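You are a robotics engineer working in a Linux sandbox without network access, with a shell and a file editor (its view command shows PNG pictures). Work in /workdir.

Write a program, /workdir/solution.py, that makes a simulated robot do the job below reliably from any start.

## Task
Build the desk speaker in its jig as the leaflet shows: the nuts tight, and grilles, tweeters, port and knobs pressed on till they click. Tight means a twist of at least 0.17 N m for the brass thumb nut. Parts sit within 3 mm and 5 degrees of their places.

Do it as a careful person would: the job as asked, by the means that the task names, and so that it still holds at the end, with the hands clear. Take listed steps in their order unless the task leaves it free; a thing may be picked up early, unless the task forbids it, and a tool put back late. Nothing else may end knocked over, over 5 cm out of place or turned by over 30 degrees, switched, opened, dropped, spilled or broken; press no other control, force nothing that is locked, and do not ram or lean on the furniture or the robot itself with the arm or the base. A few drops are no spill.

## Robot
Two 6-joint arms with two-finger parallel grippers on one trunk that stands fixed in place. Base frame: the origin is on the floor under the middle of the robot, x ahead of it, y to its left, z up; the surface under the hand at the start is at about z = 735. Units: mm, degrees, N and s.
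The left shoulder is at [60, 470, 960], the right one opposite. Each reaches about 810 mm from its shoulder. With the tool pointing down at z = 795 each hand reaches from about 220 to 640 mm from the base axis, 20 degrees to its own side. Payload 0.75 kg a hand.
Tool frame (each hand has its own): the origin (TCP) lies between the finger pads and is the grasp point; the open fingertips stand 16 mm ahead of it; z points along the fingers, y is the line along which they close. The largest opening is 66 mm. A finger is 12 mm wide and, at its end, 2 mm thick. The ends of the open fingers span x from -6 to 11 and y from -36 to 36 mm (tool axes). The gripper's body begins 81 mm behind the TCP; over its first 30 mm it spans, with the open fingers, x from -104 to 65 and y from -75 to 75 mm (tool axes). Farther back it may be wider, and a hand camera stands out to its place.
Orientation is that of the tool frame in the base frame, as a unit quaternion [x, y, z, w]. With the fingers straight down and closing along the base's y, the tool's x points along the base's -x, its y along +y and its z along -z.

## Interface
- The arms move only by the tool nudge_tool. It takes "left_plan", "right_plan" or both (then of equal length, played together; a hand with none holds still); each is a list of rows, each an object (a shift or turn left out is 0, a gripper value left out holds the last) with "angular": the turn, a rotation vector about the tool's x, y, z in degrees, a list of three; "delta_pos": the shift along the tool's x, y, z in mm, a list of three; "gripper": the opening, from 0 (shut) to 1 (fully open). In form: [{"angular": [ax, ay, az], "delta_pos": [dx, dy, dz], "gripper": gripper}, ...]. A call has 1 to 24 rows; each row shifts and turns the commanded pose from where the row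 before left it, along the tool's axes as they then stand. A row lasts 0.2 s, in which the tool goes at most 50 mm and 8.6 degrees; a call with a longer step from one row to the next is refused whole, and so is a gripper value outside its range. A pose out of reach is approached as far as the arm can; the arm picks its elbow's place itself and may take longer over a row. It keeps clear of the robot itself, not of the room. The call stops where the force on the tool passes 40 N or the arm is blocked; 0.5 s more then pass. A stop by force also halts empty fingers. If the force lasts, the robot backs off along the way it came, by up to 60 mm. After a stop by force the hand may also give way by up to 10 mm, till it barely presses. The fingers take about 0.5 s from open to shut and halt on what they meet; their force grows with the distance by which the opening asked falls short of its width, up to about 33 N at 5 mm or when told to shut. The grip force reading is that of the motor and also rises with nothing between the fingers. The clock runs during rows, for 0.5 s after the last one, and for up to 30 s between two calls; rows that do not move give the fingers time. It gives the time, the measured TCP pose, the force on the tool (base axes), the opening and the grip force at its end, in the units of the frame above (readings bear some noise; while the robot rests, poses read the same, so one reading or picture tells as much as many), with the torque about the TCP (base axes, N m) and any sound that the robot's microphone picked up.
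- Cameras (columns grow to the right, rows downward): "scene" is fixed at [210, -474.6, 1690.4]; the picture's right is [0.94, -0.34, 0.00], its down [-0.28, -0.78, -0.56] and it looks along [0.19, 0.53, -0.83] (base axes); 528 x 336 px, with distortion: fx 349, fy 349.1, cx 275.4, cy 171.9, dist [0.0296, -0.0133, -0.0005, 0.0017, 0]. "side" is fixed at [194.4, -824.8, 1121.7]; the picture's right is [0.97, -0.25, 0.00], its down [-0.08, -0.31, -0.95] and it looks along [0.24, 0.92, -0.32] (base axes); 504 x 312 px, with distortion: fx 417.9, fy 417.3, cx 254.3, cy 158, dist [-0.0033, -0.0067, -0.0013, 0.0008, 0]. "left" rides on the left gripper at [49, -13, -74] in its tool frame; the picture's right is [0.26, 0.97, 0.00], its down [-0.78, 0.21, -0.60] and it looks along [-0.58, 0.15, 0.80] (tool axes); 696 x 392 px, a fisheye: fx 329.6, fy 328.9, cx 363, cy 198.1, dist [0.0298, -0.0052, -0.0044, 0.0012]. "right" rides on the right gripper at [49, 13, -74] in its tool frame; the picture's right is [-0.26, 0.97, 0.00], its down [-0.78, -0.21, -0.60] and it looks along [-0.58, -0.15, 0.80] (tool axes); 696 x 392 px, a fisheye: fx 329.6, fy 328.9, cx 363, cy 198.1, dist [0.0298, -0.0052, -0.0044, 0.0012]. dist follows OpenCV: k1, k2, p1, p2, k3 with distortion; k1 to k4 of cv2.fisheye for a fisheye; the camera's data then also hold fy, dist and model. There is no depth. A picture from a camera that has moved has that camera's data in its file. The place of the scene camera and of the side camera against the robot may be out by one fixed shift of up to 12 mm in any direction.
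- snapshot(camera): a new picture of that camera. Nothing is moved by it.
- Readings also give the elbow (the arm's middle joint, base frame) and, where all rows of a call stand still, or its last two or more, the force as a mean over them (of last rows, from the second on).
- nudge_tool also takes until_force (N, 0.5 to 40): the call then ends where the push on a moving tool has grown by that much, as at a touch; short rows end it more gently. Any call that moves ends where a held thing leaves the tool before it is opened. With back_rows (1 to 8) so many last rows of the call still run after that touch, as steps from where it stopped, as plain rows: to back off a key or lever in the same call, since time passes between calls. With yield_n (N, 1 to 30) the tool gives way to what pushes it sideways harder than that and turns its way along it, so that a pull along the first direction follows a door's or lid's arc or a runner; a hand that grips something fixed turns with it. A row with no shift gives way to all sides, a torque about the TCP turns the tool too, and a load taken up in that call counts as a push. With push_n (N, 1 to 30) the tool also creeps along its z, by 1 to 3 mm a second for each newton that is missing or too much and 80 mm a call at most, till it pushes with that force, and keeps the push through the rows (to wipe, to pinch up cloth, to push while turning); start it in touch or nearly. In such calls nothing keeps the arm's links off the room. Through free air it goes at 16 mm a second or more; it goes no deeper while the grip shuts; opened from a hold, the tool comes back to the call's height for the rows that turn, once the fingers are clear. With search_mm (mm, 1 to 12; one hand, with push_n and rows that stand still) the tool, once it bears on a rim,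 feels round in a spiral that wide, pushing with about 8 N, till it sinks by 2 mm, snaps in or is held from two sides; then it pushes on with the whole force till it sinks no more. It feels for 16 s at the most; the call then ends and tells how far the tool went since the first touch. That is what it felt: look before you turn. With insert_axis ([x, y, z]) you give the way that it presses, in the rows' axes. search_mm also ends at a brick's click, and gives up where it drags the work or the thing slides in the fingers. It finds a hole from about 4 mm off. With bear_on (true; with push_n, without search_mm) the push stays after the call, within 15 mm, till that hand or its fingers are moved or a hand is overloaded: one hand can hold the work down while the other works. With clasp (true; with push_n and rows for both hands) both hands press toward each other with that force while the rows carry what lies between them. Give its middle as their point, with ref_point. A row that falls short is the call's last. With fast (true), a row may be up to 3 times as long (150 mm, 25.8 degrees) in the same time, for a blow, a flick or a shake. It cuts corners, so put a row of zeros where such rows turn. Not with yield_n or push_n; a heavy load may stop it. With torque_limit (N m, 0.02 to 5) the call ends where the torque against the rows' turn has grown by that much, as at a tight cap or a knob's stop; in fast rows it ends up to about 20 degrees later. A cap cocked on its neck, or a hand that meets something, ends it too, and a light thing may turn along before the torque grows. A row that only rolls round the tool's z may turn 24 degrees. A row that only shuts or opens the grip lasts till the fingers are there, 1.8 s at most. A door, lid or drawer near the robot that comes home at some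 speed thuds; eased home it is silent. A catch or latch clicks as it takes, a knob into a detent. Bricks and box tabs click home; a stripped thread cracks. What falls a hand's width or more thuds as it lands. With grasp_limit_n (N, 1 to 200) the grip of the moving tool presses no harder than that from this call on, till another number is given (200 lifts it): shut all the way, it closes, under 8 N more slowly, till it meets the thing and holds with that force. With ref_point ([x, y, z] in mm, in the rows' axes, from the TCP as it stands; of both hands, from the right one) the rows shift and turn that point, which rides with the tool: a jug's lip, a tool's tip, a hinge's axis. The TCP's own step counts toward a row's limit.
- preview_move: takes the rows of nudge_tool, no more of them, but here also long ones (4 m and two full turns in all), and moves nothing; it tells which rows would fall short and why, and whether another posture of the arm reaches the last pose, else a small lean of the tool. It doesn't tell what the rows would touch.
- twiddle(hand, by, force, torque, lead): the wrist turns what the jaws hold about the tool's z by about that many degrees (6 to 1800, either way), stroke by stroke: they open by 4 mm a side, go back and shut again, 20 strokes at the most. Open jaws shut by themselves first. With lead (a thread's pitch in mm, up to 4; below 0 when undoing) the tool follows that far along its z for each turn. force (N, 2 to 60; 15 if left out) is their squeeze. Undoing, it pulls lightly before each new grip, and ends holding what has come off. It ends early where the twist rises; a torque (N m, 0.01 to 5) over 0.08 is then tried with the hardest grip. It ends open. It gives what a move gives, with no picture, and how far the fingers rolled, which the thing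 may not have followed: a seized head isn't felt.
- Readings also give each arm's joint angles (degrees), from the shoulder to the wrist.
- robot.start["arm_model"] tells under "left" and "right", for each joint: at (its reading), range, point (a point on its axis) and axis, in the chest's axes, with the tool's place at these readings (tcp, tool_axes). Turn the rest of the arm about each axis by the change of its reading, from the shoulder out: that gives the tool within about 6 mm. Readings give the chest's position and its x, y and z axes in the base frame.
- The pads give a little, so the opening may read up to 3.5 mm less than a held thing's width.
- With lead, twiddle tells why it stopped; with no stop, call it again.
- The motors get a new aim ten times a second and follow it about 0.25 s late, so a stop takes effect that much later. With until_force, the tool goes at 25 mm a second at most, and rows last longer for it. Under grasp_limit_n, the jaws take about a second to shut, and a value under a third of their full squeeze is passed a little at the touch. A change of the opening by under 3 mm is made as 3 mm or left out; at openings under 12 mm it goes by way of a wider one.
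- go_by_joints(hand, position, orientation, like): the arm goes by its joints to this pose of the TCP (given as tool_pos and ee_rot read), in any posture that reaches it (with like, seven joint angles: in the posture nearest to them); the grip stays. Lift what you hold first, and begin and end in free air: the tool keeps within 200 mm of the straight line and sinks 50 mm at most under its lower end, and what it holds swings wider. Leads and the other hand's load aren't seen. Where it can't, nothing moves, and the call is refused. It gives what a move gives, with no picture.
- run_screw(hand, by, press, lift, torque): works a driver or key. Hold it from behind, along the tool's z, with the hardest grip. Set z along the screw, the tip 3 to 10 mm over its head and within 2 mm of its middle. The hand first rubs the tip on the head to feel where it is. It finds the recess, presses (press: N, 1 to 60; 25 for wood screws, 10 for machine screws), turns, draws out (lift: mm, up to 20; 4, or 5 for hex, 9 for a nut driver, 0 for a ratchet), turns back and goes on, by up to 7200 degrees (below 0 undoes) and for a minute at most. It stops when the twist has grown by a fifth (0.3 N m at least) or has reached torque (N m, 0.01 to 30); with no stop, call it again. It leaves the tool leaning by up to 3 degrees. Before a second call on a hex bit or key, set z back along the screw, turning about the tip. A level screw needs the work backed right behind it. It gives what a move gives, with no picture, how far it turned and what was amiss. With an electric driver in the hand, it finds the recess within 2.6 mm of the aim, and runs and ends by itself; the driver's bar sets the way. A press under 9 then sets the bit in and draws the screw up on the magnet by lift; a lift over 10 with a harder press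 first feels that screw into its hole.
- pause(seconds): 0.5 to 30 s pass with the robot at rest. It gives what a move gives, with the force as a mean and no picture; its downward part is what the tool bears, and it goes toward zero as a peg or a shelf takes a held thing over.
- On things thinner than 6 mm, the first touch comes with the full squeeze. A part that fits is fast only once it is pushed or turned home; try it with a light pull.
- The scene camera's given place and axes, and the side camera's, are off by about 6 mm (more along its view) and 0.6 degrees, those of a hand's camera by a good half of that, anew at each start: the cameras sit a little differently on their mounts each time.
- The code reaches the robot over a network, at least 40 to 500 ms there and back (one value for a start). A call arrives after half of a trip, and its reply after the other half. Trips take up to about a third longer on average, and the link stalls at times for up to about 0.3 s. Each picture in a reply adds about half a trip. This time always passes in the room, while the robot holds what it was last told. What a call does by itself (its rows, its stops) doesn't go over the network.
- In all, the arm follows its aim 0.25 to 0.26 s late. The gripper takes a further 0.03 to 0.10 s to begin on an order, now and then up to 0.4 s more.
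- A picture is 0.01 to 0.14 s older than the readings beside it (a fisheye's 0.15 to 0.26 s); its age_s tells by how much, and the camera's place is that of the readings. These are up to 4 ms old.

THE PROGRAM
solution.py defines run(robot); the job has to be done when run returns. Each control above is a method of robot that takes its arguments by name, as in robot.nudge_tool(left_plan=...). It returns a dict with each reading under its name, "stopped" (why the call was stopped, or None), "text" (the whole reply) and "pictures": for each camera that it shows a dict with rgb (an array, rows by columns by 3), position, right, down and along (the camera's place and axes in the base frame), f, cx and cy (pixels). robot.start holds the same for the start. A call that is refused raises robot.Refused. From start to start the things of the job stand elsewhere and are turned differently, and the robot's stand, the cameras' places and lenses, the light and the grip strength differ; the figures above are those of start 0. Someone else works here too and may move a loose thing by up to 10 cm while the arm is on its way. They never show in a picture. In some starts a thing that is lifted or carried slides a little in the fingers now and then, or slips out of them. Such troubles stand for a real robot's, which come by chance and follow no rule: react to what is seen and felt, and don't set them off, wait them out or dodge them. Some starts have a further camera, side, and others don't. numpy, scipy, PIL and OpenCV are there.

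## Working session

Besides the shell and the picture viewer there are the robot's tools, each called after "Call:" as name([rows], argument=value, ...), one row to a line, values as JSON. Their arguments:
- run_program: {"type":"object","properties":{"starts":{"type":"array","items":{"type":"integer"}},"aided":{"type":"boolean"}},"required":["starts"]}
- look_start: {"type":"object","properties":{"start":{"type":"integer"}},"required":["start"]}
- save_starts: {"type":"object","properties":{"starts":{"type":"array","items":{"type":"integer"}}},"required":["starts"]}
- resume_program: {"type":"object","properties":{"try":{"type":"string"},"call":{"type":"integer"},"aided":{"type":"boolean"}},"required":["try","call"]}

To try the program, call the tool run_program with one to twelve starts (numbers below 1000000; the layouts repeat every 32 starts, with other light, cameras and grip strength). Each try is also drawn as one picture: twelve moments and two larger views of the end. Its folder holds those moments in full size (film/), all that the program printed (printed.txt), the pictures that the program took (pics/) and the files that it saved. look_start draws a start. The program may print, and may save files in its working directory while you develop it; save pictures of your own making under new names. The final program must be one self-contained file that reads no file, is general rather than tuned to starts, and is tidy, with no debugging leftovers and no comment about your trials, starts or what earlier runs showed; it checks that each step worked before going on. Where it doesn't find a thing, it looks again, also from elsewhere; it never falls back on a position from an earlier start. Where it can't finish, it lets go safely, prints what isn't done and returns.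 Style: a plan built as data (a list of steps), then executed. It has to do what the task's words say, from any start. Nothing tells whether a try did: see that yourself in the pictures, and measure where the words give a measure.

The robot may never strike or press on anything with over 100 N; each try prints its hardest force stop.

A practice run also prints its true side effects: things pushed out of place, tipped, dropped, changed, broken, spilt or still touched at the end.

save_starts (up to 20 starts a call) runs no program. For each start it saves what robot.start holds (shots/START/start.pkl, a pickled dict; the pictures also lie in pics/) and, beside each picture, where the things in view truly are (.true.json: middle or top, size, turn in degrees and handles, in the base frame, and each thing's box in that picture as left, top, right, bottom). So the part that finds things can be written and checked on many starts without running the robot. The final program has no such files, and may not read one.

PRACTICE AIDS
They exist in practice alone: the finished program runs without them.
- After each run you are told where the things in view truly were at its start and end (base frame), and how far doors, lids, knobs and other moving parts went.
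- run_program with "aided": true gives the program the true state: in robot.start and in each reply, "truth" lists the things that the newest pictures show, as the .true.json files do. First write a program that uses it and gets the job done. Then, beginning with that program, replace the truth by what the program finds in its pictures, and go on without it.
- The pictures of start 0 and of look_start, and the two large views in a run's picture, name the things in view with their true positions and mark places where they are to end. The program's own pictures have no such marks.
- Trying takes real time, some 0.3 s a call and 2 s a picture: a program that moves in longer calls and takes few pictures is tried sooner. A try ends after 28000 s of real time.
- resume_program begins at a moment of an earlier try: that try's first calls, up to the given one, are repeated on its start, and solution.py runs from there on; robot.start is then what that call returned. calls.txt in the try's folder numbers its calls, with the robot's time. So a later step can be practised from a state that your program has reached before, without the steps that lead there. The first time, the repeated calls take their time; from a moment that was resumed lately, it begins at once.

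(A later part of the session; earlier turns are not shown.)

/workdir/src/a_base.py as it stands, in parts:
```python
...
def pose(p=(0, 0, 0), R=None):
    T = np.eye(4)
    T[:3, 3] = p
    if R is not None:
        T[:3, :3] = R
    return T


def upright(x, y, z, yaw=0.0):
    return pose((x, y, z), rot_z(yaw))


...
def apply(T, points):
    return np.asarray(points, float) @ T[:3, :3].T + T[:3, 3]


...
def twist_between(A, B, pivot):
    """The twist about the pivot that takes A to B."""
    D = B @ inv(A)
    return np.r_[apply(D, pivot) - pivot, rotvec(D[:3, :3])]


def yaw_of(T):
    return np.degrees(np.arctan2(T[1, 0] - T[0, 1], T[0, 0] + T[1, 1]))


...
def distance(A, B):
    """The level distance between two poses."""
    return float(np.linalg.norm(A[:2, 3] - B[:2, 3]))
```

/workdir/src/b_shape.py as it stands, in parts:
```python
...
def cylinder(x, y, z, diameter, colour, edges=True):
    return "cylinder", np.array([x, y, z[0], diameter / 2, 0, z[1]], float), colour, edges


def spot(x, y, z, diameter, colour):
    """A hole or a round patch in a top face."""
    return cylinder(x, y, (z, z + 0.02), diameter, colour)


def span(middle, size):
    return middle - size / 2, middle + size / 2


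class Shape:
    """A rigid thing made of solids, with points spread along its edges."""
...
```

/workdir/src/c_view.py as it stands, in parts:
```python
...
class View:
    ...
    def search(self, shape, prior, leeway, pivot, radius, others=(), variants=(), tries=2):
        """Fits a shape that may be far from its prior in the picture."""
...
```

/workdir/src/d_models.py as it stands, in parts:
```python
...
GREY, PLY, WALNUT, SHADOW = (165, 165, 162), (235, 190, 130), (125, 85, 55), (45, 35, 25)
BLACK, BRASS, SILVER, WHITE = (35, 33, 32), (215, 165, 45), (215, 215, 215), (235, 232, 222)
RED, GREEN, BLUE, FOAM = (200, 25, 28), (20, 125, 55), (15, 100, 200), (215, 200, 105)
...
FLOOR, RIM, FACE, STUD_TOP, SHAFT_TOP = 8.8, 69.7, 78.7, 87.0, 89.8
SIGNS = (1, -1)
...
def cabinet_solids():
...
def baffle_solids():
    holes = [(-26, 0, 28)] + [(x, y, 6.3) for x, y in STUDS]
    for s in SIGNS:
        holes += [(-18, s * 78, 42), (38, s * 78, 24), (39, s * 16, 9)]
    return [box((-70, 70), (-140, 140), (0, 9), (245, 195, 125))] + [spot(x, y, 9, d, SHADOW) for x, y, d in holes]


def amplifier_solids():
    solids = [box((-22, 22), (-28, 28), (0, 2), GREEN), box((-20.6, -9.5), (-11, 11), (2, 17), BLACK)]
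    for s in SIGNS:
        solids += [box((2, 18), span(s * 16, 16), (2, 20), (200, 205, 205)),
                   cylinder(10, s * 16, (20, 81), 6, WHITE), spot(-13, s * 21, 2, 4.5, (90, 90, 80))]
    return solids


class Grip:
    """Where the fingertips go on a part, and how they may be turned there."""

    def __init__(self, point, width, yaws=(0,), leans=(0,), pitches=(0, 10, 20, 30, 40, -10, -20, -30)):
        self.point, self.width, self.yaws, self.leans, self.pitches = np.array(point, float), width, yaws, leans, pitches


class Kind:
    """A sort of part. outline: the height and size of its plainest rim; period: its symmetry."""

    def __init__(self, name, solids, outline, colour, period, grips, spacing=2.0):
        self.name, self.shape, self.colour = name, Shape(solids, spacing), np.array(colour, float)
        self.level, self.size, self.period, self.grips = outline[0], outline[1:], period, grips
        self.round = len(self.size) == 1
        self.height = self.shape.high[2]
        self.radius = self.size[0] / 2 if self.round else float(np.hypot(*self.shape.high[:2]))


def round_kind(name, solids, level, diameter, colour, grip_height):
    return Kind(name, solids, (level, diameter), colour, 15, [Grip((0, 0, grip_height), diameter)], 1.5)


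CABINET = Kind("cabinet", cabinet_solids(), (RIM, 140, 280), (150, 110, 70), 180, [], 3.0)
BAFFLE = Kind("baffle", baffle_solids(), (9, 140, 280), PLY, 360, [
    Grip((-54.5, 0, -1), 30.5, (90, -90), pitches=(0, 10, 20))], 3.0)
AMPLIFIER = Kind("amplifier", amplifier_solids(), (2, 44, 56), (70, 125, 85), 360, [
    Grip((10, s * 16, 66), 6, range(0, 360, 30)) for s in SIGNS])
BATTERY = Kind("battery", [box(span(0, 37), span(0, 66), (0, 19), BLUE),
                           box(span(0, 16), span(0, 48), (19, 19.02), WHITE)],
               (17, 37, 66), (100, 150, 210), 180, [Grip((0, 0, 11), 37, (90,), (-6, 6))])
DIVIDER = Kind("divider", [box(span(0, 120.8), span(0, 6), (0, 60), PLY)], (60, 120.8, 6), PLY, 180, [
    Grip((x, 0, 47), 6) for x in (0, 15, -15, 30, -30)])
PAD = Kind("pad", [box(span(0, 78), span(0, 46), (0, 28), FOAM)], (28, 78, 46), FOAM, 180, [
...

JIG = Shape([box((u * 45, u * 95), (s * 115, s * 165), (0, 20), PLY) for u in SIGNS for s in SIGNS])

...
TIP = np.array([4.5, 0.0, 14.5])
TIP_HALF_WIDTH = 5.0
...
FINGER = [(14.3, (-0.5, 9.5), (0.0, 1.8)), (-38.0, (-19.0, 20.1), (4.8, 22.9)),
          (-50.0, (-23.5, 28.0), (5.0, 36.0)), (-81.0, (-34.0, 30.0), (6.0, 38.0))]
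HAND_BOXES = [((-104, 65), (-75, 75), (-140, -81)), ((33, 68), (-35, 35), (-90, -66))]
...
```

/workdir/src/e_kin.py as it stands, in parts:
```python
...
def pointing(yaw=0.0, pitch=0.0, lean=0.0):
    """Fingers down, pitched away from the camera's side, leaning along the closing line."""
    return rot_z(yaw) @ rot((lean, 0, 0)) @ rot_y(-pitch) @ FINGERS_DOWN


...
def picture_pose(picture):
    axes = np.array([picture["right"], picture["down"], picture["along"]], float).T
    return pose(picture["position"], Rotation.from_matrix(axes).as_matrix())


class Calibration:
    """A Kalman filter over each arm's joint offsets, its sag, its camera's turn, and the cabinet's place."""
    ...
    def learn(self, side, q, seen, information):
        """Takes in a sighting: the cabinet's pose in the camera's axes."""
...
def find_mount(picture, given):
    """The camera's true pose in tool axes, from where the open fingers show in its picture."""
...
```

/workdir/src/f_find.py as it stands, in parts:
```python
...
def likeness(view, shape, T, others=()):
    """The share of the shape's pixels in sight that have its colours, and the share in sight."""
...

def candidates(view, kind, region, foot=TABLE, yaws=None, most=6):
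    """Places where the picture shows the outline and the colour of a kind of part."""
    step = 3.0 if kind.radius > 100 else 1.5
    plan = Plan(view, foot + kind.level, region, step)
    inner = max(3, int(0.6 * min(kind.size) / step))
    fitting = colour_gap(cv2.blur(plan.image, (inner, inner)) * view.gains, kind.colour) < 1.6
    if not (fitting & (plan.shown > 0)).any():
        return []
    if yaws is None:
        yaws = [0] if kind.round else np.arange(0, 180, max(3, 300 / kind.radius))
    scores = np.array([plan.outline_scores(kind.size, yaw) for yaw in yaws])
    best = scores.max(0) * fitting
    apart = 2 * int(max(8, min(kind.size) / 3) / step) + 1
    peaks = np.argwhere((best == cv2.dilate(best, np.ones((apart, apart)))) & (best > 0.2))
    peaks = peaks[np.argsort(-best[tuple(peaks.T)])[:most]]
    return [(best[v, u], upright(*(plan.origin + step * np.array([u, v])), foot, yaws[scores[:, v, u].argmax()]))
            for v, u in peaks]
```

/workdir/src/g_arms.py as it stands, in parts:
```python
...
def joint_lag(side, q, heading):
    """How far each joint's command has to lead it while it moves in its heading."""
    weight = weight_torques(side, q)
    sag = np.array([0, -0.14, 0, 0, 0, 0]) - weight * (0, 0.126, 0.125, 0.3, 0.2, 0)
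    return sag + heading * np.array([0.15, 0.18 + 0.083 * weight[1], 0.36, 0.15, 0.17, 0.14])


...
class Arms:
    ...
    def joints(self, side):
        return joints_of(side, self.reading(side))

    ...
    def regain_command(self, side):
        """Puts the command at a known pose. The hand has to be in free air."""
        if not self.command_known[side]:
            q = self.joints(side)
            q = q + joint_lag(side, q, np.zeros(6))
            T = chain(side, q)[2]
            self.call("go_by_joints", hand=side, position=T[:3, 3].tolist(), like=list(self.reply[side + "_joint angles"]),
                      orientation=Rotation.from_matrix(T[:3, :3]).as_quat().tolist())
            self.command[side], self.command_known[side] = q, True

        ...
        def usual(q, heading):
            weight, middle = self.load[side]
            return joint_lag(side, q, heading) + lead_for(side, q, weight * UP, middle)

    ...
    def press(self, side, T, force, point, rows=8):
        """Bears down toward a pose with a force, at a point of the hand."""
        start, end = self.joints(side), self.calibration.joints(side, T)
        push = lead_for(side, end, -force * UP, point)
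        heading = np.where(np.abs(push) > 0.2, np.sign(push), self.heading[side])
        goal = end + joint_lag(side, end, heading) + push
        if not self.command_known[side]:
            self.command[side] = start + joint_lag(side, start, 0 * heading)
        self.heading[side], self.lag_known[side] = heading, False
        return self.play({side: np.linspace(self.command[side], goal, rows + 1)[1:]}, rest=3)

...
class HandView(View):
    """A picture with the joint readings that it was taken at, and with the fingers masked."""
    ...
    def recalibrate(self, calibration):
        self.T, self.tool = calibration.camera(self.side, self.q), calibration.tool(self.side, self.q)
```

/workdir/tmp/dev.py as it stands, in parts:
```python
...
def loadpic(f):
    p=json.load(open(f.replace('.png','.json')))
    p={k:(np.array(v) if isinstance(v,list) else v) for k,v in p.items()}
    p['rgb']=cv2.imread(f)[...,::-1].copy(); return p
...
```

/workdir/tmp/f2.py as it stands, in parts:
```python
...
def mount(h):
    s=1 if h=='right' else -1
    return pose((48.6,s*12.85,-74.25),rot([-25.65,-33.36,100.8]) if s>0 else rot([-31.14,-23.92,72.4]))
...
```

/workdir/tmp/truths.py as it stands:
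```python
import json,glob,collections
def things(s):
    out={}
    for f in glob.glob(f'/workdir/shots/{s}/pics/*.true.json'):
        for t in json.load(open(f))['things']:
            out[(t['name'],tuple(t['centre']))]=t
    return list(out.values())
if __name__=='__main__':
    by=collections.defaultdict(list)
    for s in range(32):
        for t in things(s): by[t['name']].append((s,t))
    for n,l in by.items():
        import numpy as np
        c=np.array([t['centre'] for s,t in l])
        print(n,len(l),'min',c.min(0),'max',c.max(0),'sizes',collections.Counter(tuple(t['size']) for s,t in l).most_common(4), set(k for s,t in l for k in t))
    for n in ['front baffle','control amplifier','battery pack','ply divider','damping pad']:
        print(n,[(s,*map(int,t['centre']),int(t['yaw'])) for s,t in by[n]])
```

```bash
cd /workdir; python3 - <<'E'
p='/workdir/src/g_arms.py'; s=open(p).read()
s=s.replace('''        if not self.command_known[side]:
            self.command[side] = reached + usual(reached, 0 * heading)
''','').replace('''        if not self.command_known[side]:
            self.command[side] = start + joint_lag(side, start, 0 * heading)
''','').replace('''        start, end = self.joints(side), self.calibration.joints(side, T)
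''','''        end = self.calibration.joints(side, T)
''')
open(p,'w').write(s)
p='/workdir/src/d_models.py'; s=open(p).read()
a=s.index('def amplifier_solids'); b=s.index('JIG = Shape')
s=s[:a]+'''def amplifier_solids():
    solids = [box((-22, 22), (-28, 28), (0, 2), GREEN), box((-18, -4), (-11, 11), (2, 17), BLACK)]
    for s in SIGNS:
        solids += [box((2, 18), span(s * 16, 16), (2, 26), (200, 205, 205)),
                   cylinder(10, s * 16, (26, 81), 6, (190, 190, 185)), spot(-13, s * 21, 2, 4.5, (90, 90, 80))]
    return solids


class Grip:
    """Where the fingertips go on a part, and how the hand may be turned there."""

    def __init__(self, point, width, yaws=(0,), leans=(0,), pitches=(0, 8, 16, 24, 32, 40, -10, -20, -30)):
        self.point, self.width = np.array(point, float), width
        self.turns = [(yaw, pitch, lean) for yaw in yaws for pitch in pitches for lean in leans]

    def tool(self, yaw, pitch, lean):
        """The tool's pose in the part's axes, with the fingertips' lowest corner at the grip's height."""
        R = pointing(yaw, pitch, lean)
        return pose(self.point + TIP_HALF_WIDTH * abs(R[2, 0]) * UP - R @ TIP, R)


class Kind:
    """A sort of part. outline: the height and size of its plainest rim; period: its symmetry."""

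    def __init__(self, name, solids, outline, colour, period, grips, spacing=2.0, foot=TABLE, weight=0.3, squeeze=200):
        self.name, self.shape, self.colour = name, Shape(solids, spacing), np.array(colour, float)
        self.level, self.size, self.period, self.grips = outline[0], outline[1:], period, grips
        self.foot, self.weight, self.squeeze = foot, weight, squeeze
        self.round = len(self.size) == 1
        self.height = self.shape.high[2]
        self.radius = self.size[0] / 2 if self.round else float(np.hypot(*self.shape.high[:2]))
        self.middle = self.height / 2 * UP


def round_kind(name, solids, level, diameter, colour, grip_height):
    return Kind(name, solids, (level, diameter), colour, 15, [Grip((0, 0, grip_height), diameter)], 1.5)


CABINET = Kind("cabinet", cabinet_solids(), (RIM, 140, 280), (150, 110, 70), 180, [], 3.0)
BAFFLE = Kind("baffle", baffle_solids(), (9, 140, 280), PLY, 360, [Grip((-53.8, 0, -1), 32.5, (90, -90))],
              3.0, foot=TABLE + 20, weight=2.0)
AMPLIFIER = Kind("amplifier", amplifier_solids(), (2, 44, 56), (70, 125, 85), 360, [
    Grip((10, s * 16, 64), 6, range(0, 360, 30)) for s in SIGNS])
BATTERY = Kind("battery", [box(span(0, 35), span(0, 64), (1, 18), BLUE),
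                           box(span(0, 16), span(0, 50), (18, 19), WHITE)],
               (17, 37, 66), (100, 150, 210), 180, [Grip((0, 0, 10), 37, (90,), (-9, -6, 6, 9))], weight=0.9)
DIVIDER = Kind("divider", [box(span(0, 120.8), span(0, 6), (0, 60), PLY)], (60, 120.8, 6), PLY, 180, [
    Grip((x, 0, 45), 6) for x in (0, 15, -15, 30, -30)], foot=TABLE + 5)
PAD = Kind("pad", [box(span(0, 78), span(0, 46), (0, 28), FOAM)], (28, 78, 46), FOAM, 180, [
    Grip((x, 0, 15), 46, leans=(-6, 0, 6)) for x in (0, 14, -14)], 3.0, weight=0.0, squeeze=6)
NUT = round_kind("nut", [cylinder(0, 0, (0, 3.4), 12, BRASS, False), cylinder(0, 0, (3.4, 12.5), 24.6, BRASS),
                         spot(0, 0, 12.5, 5.4, SHADOW)], 12.5, 24.6, BRASS, 3.5)
DRIVER = round_kind("driver", [cylinder(0, 0, (0, 11), 31, BLACK), cylinder(0, 0, (11, 16), 33, BLACK, False),
                               cylinder(0, 0, (16, 21), 38, BLACK, False), cylinder(0, 0, (21, 29), 51, SILVER)],
                    29, 51, SILVER, 22.5)
GRILLE = round_kind("grille", [cylinder(0, 0, (0, 15), 58.5, (45, 45, 45))], 15, 58.5, (60, 60, 60), 4.0)
TWEETER = round_kind("tweeter", [cylinder(0, 0, (0, 11), 22.5, BLACK), cylinder(0, 0, (11, 19.5), 32.5, SILVER),
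                                 spot(0, 0, 19.5, 21, (70, 68, 68))], 19.5, 32.5, (130, 130, 130), 12.5)
PORT = round_kind("port", [cylinder(0, 0, (0, 35), 26.5, BLACK), cylinder(0, 0, (35, 42), 36, (50, 48, 46)),
                           spot(0, 0, 42, 27, (12, 12, 12))], 42, 36, BLACK, 36.5)
KNOB = round_kind("knob", [cylinder(0, 0, (0, 15.7), 20, RED)], 15.7, 20, RED, 5.0)

RACK = Shape([box(span(0, 84), (s * 3.5, s * 13), (-5, 18), WALNUT) for s in SIGNS])
REST = Shape([box(span(0, 140), span(0, 280), (-20, -0.1), GREY)])
'''+s[b:]
s+='''

def hand_points(width):
    """Points spread over the fingers and over the underside of the hand's body."""
    points = []
    for (z0, xs0, ys0), (z1, xs1, ys1) in zip(FINGER, FINGER[1:]):
        for s in np.linspace(0, 1, int((z0 - z1) / 3.5)):
            xs, ys = np.add(xs0, s * np.subtract(xs1, xs0)), np.add(ys0, s * np.subtract(ys1, ys0))
            points += [(x, sign * (width / 2 + y), z0 + s * (z1 - z0))
                       for x in np.linspace(*xs, 5) for y in ys for sign in SIGNS]
    for xs, ys, zs in HAND_BOXES:
        points += [(x, y, zs[1]) for x in np.linspace(*xs, 12) for y in np.linspace(*ys, 10)]
    return np.array(points)
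'''
open(p,'w').write(s)
E
cat > src/h_bench.py <<'E'

# ---------------------------------------------------------------------------------------------
# The bench: what lies where
# ---------------------------------------------------------------------------------------------

CABINET_REGION = ((300, 700), (-250, 320))
KIT_REGION = ((-250, 170), (-545, 520))  # from the cabinet; another job's things lie beyond
STANDS_BEGIN = 165.0
# In the order in which they are looked for: how many the kit has, and the least quality of a sighting.
KIT = {BAFFLE: (1, 0.42), GRILLE: (2, 0.42), TWEETER: (2, 0.45), NUT: (4, 0.5), KNOB: (2, 0.45), BATTERY: (1, 0.3),
       PORT: (1, 0.52), DRIVER: (2, 0.45), AMPLIFIER: (1, 0.3), DIVIDER: (2, 0.42), PAD: (2, 0.45)}


class Part:
    def __init__(self, kind, T):
        self.kind, self.T, self.fitted = kind, T, False


def covers(shape, T, point, margin):
    """Whether a point lies within a margin of a shape's footprint."""
    local = apply(inv(T), point)[:2]
    if not len(shape.boxes):
        return np.linalg.norm(local) < shape.high[0] + margin
    return bool(np.all((local > shape.low[:2] - margin) & (local < shape.high[:2] + margin)))


def quality(view, kind, fit, others):
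    like, in_sight = likeness(view, kind.shape, fit.T, others)
    return fit.share * like * min(1.0, in_sight / 0.6)


def sightings(view, kind, region, others, foot=None, taken=()):
    """The poses at which a picture shows a part of this kind, each with its quality."""
    def free(T):
        return not any(covers(shape, U, T[:3, 3], 0.6 * min(kind.size) / 2) for shape, U in taken)

    found = []
    for _, T in candidates(view, kind, region, kind.foot if foot is None else foot, free=free):
        leeway = [5, 5, 1.5, 0.3, 0.3, 0.01 if kind.round else 6]
        fits = [view.fit(kind.shape, T @ upright(0, 0, 0, yaw), leeway, None, others, (4, 3, 2))
                for yaw in ((0, 180) if kind.period == 360 else (0,))]
        found.append(max(((quality(view, kind, fit, others), fit.T) for fit in fits), key=lambda pair: pair[0]))
    return found


def best_places(found, least, apart):
    """Joins the sightings of one thing. Those that several pictures agree on come first."""
    places = []
    for score, T in sorted(found, key=lambda pair: -pair[0]):
        twin = next((place for place in places if distance(place[1], T) < apart), None)
        if twin is not None:
            twin[0].append(score)
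        elif score > least:
            places.append(([score], T))
    places.sort(key=lambda place: -place[0][0] - 0.3 * sum(place[0][1:2]))
    trace("places", [(np.round(scores[:3], 2).tolist(), T[:2, 3].round().tolist()) for scores, T in places])
    return [T for _, T in places]


class Bench:
    def __init__(self, calibration):
        self.calibration, self.parts, self.fixtures = calibration, [], []

    @property
    def cabinet(self):
        return self.calibration.cabinet()

    def of_kind(self, kind):
        return [part for part in self.parts if part.kind is kind]

    def lacking(self):
        return [kind for kind, (count, _) in KIT.items() if len(self.of_kind(kind)) < count]

    def things(self, *without):
        """Everything that may hide something else, as pairs of shape and pose."""
        return [(CABINET.shape, self.cabinet)] + [
            (part.kind.shape, part.T) for part in self.parts if part not in without]

    def region(self):
        return np.array(KIT_REGION) + self.cabinet[:2, 3:]

    def find_cabinet(self, views):
        fits = [(view.search(CABINET.shape, T, [12, 12, 12, 4, 4, 4], view.eye, 16), view) for view in views
                for _, T in candidates(view, CABINET, CABINET_REGION, yaws=np.arange(-30, 31, 3), most=3)]
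        fit, view = max(fits, key=lambda pair: pair[0].share * min(pair[0].count, 400), default=(Fit(None), None))
        trace("cabinet", fit.share, fit.count)
        if fit.share < 0.62 or fit.count < 200:
            return False
        self.calibration.x[24:] = *fit.T[:2, 3], yaw_of(fit.T)
        self.calibration.learn(view.side, view.q, inv(view.T) @ fit.T, fit.information)
        return True

    def calibrate(self, views):
        """Learns the arms' errors from where the empty cabinet shows in the pictures."""
        for view in sorted(views, key=lambda view: np.linalg.norm(view.eye - self.cabinet[:3, 3])):
            view.recalibrate(self.calibration)
            fit = view.search(CABINET.shape, self.cabinet, [12, 12, 12, 4, 4, 4], view.eye, 50)
            trace("calibrate", view.side, fit.share, fit.count, twist_between(self.cabinet, fit.T, view.eye))
            if fit.share > 0.55 and fit.count > 100:
                self.calibration.learn(view.side, view.q, inv(view.T) @ fit.T, fit.information)

    def find_parts(self, views):
        """Adds the parts that are still lacking, as far as the pictures show them."""
        for view in views:
            view.recalibrate(self.calibration)
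        for kind in self.lacking():
            count, least = KIT[kind]
            region, things = self.region(), self.things()
            if kind.foot > TABLE or kind is PAD:
                region[0, 1] -= 45
            found = [pair for view in views for pair in sightings(view, kind, region, things, taken=things + self.fixtures)]
            trace("kind", kind.name)
            for T in best_places(found, least, max(14, 0.4 * min(kind.size))):
                if len(self.of_kind(kind)) < count and not any(
                        covers(kind.shape, part.T, T[:3, 3], 12) for part in self.of_kind(kind)):
                    self.add(kind, upright(*T[:2, 3], kind.foot, yaw_of(T)))

    def add(self, kind, T):
        self.parts.append(Part(kind, T))
        if kind.foot > TABLE:
            self.fixtures.append((REST if kind is BAFFLE else RACK, T))

    def relief(self, *without):
        return Relief(self.things(*without) + self.fixtures + [(JIG, self.cabinet)], self.cabinet[0, 3] + STANDS_BEGIN)


class Relief:
    """A map of the heights of the things on the bench, as they are and grown by some margins."""

    CORNER, CELLS = np.array([100, -800]), (750, 1600)
    MARGINS, PENALTIES = (0, 2, 5, 11), np.array([40.0, 5.0, 2.0, 0.8])

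    def __init__(self, things, stands):
        self.stands = stands
        heights = np.full(self.CELLS[::-1], TABLE - 1, np.float32)
        tops = [(apply(T, size[5] * UP)[2], self._outline(kind, size, T))
                for shape, T in things for kind, size, _, _ in shape.solids]
        for top, outline in sorted(tops, key=lambda pair: pair[0]):
            cv2.fillConvexPoly(heights, np.rint(16 * (outline - self.CORNER)).astype(np.int32), float(top), shift=4)
        self.heights = np.array([cv2.dilate(heights, cv2.getStructuringElement(cv2.MORPH_ELLIPSE, (2 * m + 1,) * 2))
                                 for m in self.MARGINS])

    @staticmethod
    def _outline(kind, size, T):
        if kind == "box":
            return apply(T, size[[[0, 1, 5], [3, 1, 5], [3, 4, 5], [0, 4, 5]]])[:, :2]
        angle = np.linspace(0, 2 * np.pi, 20, False)
        return apply(T, size[[0, 1, 5]] + size[3] * np.c_[np.cos(angle), np.sin(angle), 0 * angle])[:, :2]

    def depths(self, points):
        """How far the points lie below the surface at the most, for each margin."""
        cells = np.clip(np.rint(points[:, :2] - self.CORNER).astype(int), 0, np.array(self.CELLS) - 1)
        return (self.heights[:, cells[:, 1], cells[:, 0]] - points[:, 2]).max(1)

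    def penalty(self, points):
        """What it counts against a pose that its points come near things, or near the stands at the back."""
        high = points[points[:, 2] > TABLE + 30]
        back = (high[:, 0] - self.stands - np.minimum(0.3 * (high[:, 2] - TABLE), 35)).max(initial=0)
        return self.PENALTIES @ np.clip(self.depths(points) / 8, 0, 1.5) + 0.15 * back
E
python3 - <<'E'
p='/workdir/src/f_find.py'; s=open(p).read()
s=s.replace("yaws=None, most=6):","yaws=None, most=6, free=lambda T: True):")
a=s.index("    peaks = peaks[np.argsort(-best[tuple(peaks.T)])[:most]]")
s=s[:a]+'''    found = [(best[v, u], upright(*(plan.origin + step * np.array([u, v])), foot, yaws[scores[:, v, u].argmax()]))
             for v, u in peaks[np.argsort(-best[tuple(peaks.T)])[:8 * most]]]
    return [(score, T) for score, T in found if free(T)][:most]
'''
open(p,'w').write(s)
E
cat >> tmp/dev.py <<'E'
def trace(*a): print(*[np.round(x,2) if isinstance(x,(float,np.ndarray)) else x for x in a])
NAMES={'amplifier':'control amplifier','battery':'battery pack','divider':'ply divider','pad':'damping pad','baffle':'front baffle','nut':'brass thumb nut','driver':'full range driver','grille':'driver grille','tweeter':'small tweeter'}
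E
cat > tmp/r7.py <<'E'
from dev import *
import dev
from truths import things
def reading(r,h): return pose(r[h+'_tool_pos'],Rotation.from_quat(r[h+'_ee_rot']).as_matrix())
for s in map(int,sys.argv[1:]):
    st=pickle.load(open(f'../shots/{s}/start.pkl','rb')); cal=Calibration(); given={}
    fs=[f for f in sorted(glob.glob(f'../runs/007_start{s}/pics/*.png')) if '000_' not in f][:10]
    for h in SIDES:
        given[h]=inv(reading(st,h))@picture_pose(st['pictures'][h]); cal.mount[h],sh=find_mount(st['pictures'][h],given[h])
    V=[HandView(cal,h,loadpic(fs[k]),given[h],66) for k in (0,1,4,7,6,9) for h in ['left' if 'left' in fs[k] else 'right']]
    t=time.time(); b=Bench(cal); b.find_cabinet(V[2:4]); b.calibrate(V); t1=time.time(); b.find_parts(V); print('== start',s,t1-t,time.time()-t1,[k.name for k in b.lacking()])
    tr=things(s); print('ERR',[(p.kind.name,round(min([np.linalg.norm(p.T[:2,3]-u['centre'][:2]) for u in tr if u['name']==NAMES.get(p.kind.name)]+[999]))) for p in b.parts])
    t=time.time(); r=b.relief(); print(time.time()-t)
E
cd tmp; (python3 r7.py 0 5 16 > o1.txt & python3 r7.py 2 9 23 > o2.txt; wait); cat o1.txt o2.txt | grep -v calibrate | tr '\n' ' ' | sed 's/kind /\n/g; s/==/\n==/g; s/ERR/\nERR/g; s/places//g' | cut -c1-420 | grep -v "^grille\|^tweeter\|^knob\|^baffle"
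```

```text
cabinet 0.9 738 
nut  [([0.94, 0.9, 0.9], [360.0, -8.0]), ([0.93, 0.93, 0.9], [348.0, -81.0]), ([0.93, 0.9, 0.85], [407.0, -44.0]), ([0.87, 0.68, 0.55], [408.0, -277.0])] 
battery  [([0.77], [321.0, 267.0])] 
port  [([0.6, 0.54], [609.0, -126.0])] 
driver  [([0.85, 0.82, 0.73], [345.0, -150.0]), ([0.8, 0.76, 0.7], [532.0, -327.0])] 
amplifier  [([0.51, 0.43], [325.0, 64.0])] 
divider  [([0.75, 0.62], [550.0, 376.0]), ([0.54, 0.41, 0.29], [591.0, 382.0]), ([0.59], [574.0, 275.0]), ([0.58], [551.0, 392.0]), ([0.45, 0.34, 0.31], [337.0, 408.0]), ([0.47], [338.0, 379.0])] 
pad  [([0.84, 0.5], [544.0, 492.0]), ([0.72], [546.0, 580.0])] 
== start 0 1.8624331951141357 22.73023295402527 [] 
ERR [('baffle', 2), ('grille', 5), ('grille', 4), ('tweeter', 6), ('tweeter', 184), ('nut', 5), ('nut', 5), ('nut', 5), ('nut', 5), ('knob', 999), ('knob', 999), ('battery', 3), ('port', 999), ('driver', 4), ('driver', 5), ('amplifier', 4), ('divider', 9), ('divider', 3), ('pad', 3), ('pad', 2)] 0.04563474655151367 cabinet 0.91 735 
nut  [([0.91, 0.91, 0.84], [427.0, 9.0]), ([0.9, 0.89, 0.82], [517.0, -270.0]), ([0.87, 0.81], [583.0, -216.0]), ([0.83, 0.81, 0.79], [433.0, 61.0])] 
battery  [([0.77, 0.76, 0.67], [400.0, 128.0])] 
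port  [([0.76, 0.7, 0.3], [563.0, -156.0])] 
driver  [([0.85, 0.76, 0.69], [488.0, -204.0]), ([0.82, 0.81, 0.73], [421.0, -79.0])] 
amplifier  [([0.5, 0.49, 0.43], [350.0, 1.0])] 
divider  [([0.61, 0.55, 0.45], [601.0, 278.0]), ([0.59], [387.0, 277.0]), ([0.57, 0.05], [385.0, 331.0]), ([0.57], [385.0, 364.0]), ([0.52], [298.0, -164.0]), ([0.42], [296.0, -457.0])] 
pad  [([0.91, 0.87, 0.71], [610.0, 400.0]), ([0.94, 0.71], [617.0, 478.0]), ([0.46], [591.0, 395.0])] 
== start 5 1.7022173404693604 21.77720046043396 [] 
ERR [('baffle', 3), ('grille', 6), ('grille', 5), ('tweeter', 6), ('tweeter', 120), ('nut', 5), ('nut', 6), ('nut', 6), ('nut', 5), ('knob', 999), ('knob', 999), ('battery', 5), ('port', 999), ('driver', 5), ('driver', 4), ('amplifier', 6), ('divider', 8), ('divider', 212), ('pad', 9), ('pad', 7)] 0.04040980339050293 cabinet 0.89 748 
nut  [([0.94, 0.89, 0.49], [496.0, -272.0]), ([0.92, 0.91, 0.9], [354.0, -126.0]), ([0.93], [450.0, -385.0]), ([0.89], [514.0, -422.0])] 
battery  [([0.75, 0.66, 0.54], [360.0, 42.0])] 
port  [([0.64], [286.0, -284.0])] 
driver  [([0.99, 0.83], [373.0, -368.0]), ([0.75, 0.72, 0.18], [583.0, -460.0])] 
amplifier  [([0.52, 0.34, 0.24], [338.0, -33.0])] 
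divider  [([0.61, 0.61, 0.55], [553.0, 183.0]), ([0.47], [552.0, 144.0]), ([0.42], [588.0, -110.0])] 
pad  [([0.84, 0.79, 0.79], [550.0, 290.0]), ([0.82, 0.69, 0.66], [549.0, 384.0])] 
== start 16 1.627894401550293 22.384641885757446 [] 
ERR [('baffle', 4), ('grille', 4), ('grille', 6), ('tweeter', 162), ('tweeter', 1), ('nut', 4), ('nut', 2), ('nut', 4), ('nut', 4), ('knob', 999), ('knob', 999), ('battery', 3), ('port', 999), ('driver', 2), ('driver', 4), ('amplifier', 2), ('divider', 5), ('divider', 295), ('pad', 9), ('pad', 6)] 0.03641915321350098 cabinet 0.93 820 
nut  [([0.92, 0.92, 0.88], [417.0, 162.0]), ([0.91, 0.82, 0.74], [471.0, -169.0]), ([0.7, 0.7, 0.63], [399.0, -264.0])] 
battery  [([0.74, 0.69, 0.67], [337.0, 163.0])] 
port  [([0.87, 0.81, 0.77], [494.0, -260.0])] 
driver  [([0.94, 0.79, 0.76], [337.0, -211.0]), ([0.79, 0.62, 0.62], [587.0, -308.0])] 
amplifier  [([0.51, 0.5, 0.48], [370.0, 32.0])] 
divider  [([0.76, 0.69, 0.66], [594.0, 343.0]), ([0.64], [637.0, 336.0])] 
pad  [([0.89, 0.71], [618.0, 555.0]), ([0.87, 0.59], [613.0, 451.0]), ([0.57], [597.0, 419.0])] 
== start 2 1.7501566410064697 22.870103359222412 ['nut'] 
ERR [('baffle', 7), ('grille', 4), ('grille', 6), ('tweeter', 6), ('tweeter', 84), ('nut', 6), ('nut', 5), ('nut', 4), ('knob', 999), ('knob', 999), ('battery', 5), ('port', 999), ('driver', 7), ('driver', 8), ('amplifier', 4), ('divider', 9), ('divider', 5), ('pad', 8), ('pad', 8)] 0.04456782341003418 cabinet 0.82 647 
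nut  [([0.92, 0.92, 0.86], [358.0, -148.0]), ([0.9, 0.87, 0.81], [357.0, 58.0]), ([0.85], [325.0, 164.0])] 
battery  [([0.64, 0.59], [327.0, 461.0])] 
port  [([0.64, 0.62], [603.0, -139.0])] 
driver  [([0.83, 0.72, 0.58], [473.0, -229.0]), ([0.85, 0.62, 0.53], [546.0, -338.0])] 
amplifier  [] 
divider  [([0.73, 0.7], [594.0, 328.0]), ([0.63], [553.0, 335.0]), ([0.56], [576.0, 223.0]), ([0.43], [594.0, 26.0]), ([0.43], [594.0, -0.0])] 
pad  [([0.79, 0.47], [584.0, 444.0]), ([0.71, 0.7], [548.0, 520.0])] 
== start 9 1.7891805171966553 22.098581552505493 ['nut', 'amplifier'] 
ERR [('baffle', 6), ('grille', 6), ('grille', 3), ('tweeter', 3), ('tweeter', 190), ('nut', 4), ('nut', 4), ('nut', 5), ('knob', 999), ('knob', 999), ('battery', 7), ('port', 999), ('driver', 3), ('driver', 3), ('divider', 8), ('divider', 5), ('pad', 7), ('pad', 8)] 0.0388791561126709 cabinet 0.83 713 
nut  [([0.85], [285.0, 179.0]), ([0.65], [306.0, -276.0]), ([0.51], [530.0, 160.0])] 
battery  [([0.67], [243.0, 386.0])] 
port  [([0.65], [286.0, -341.0])] 
driver  [([0.79, 0.78, 0.77], [428.0, -159.0]), ([0.58, 0.58, 0.44], [548.0, -365.0])] 
amplifier  [([0.5, 0.21, 0.17], [309.0, 65.0])] 
divider  [([0.74, 0.61, 0.58], [491.0, 332.0]), ([0.61, 0.54, 0.13], [538.0, 340.0]), ([0.77], [522.0, 234.0]), ([0.58], [515.0, 211.0]), ([0.45], [284.0, 349.0])] 
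pad  [([0.67, 0.65], [509.0, 545.0]), ([0.78], [503.0, 459.0]), ([0.47], [525.0, 432.0])] 
== start 23 1.7197208404541016 21.638349056243896 ['nut'] 
ERR [('baffle', 8), ('grille', 7), ('grille', 7), ('tweeter', 4), ('tweeter', 104), ('nut', 3), ('nut', 6), ('nut', 8), ('knob', 999), ('knob', 999), ('battery', 7), ('port', 999), ('driver', 5), ('driver', 12), ('amplifier', 3), ('divider', 7), ('divider', 6), ('pad', 10), ('pad', 8)] 0.03657960891723633 
```

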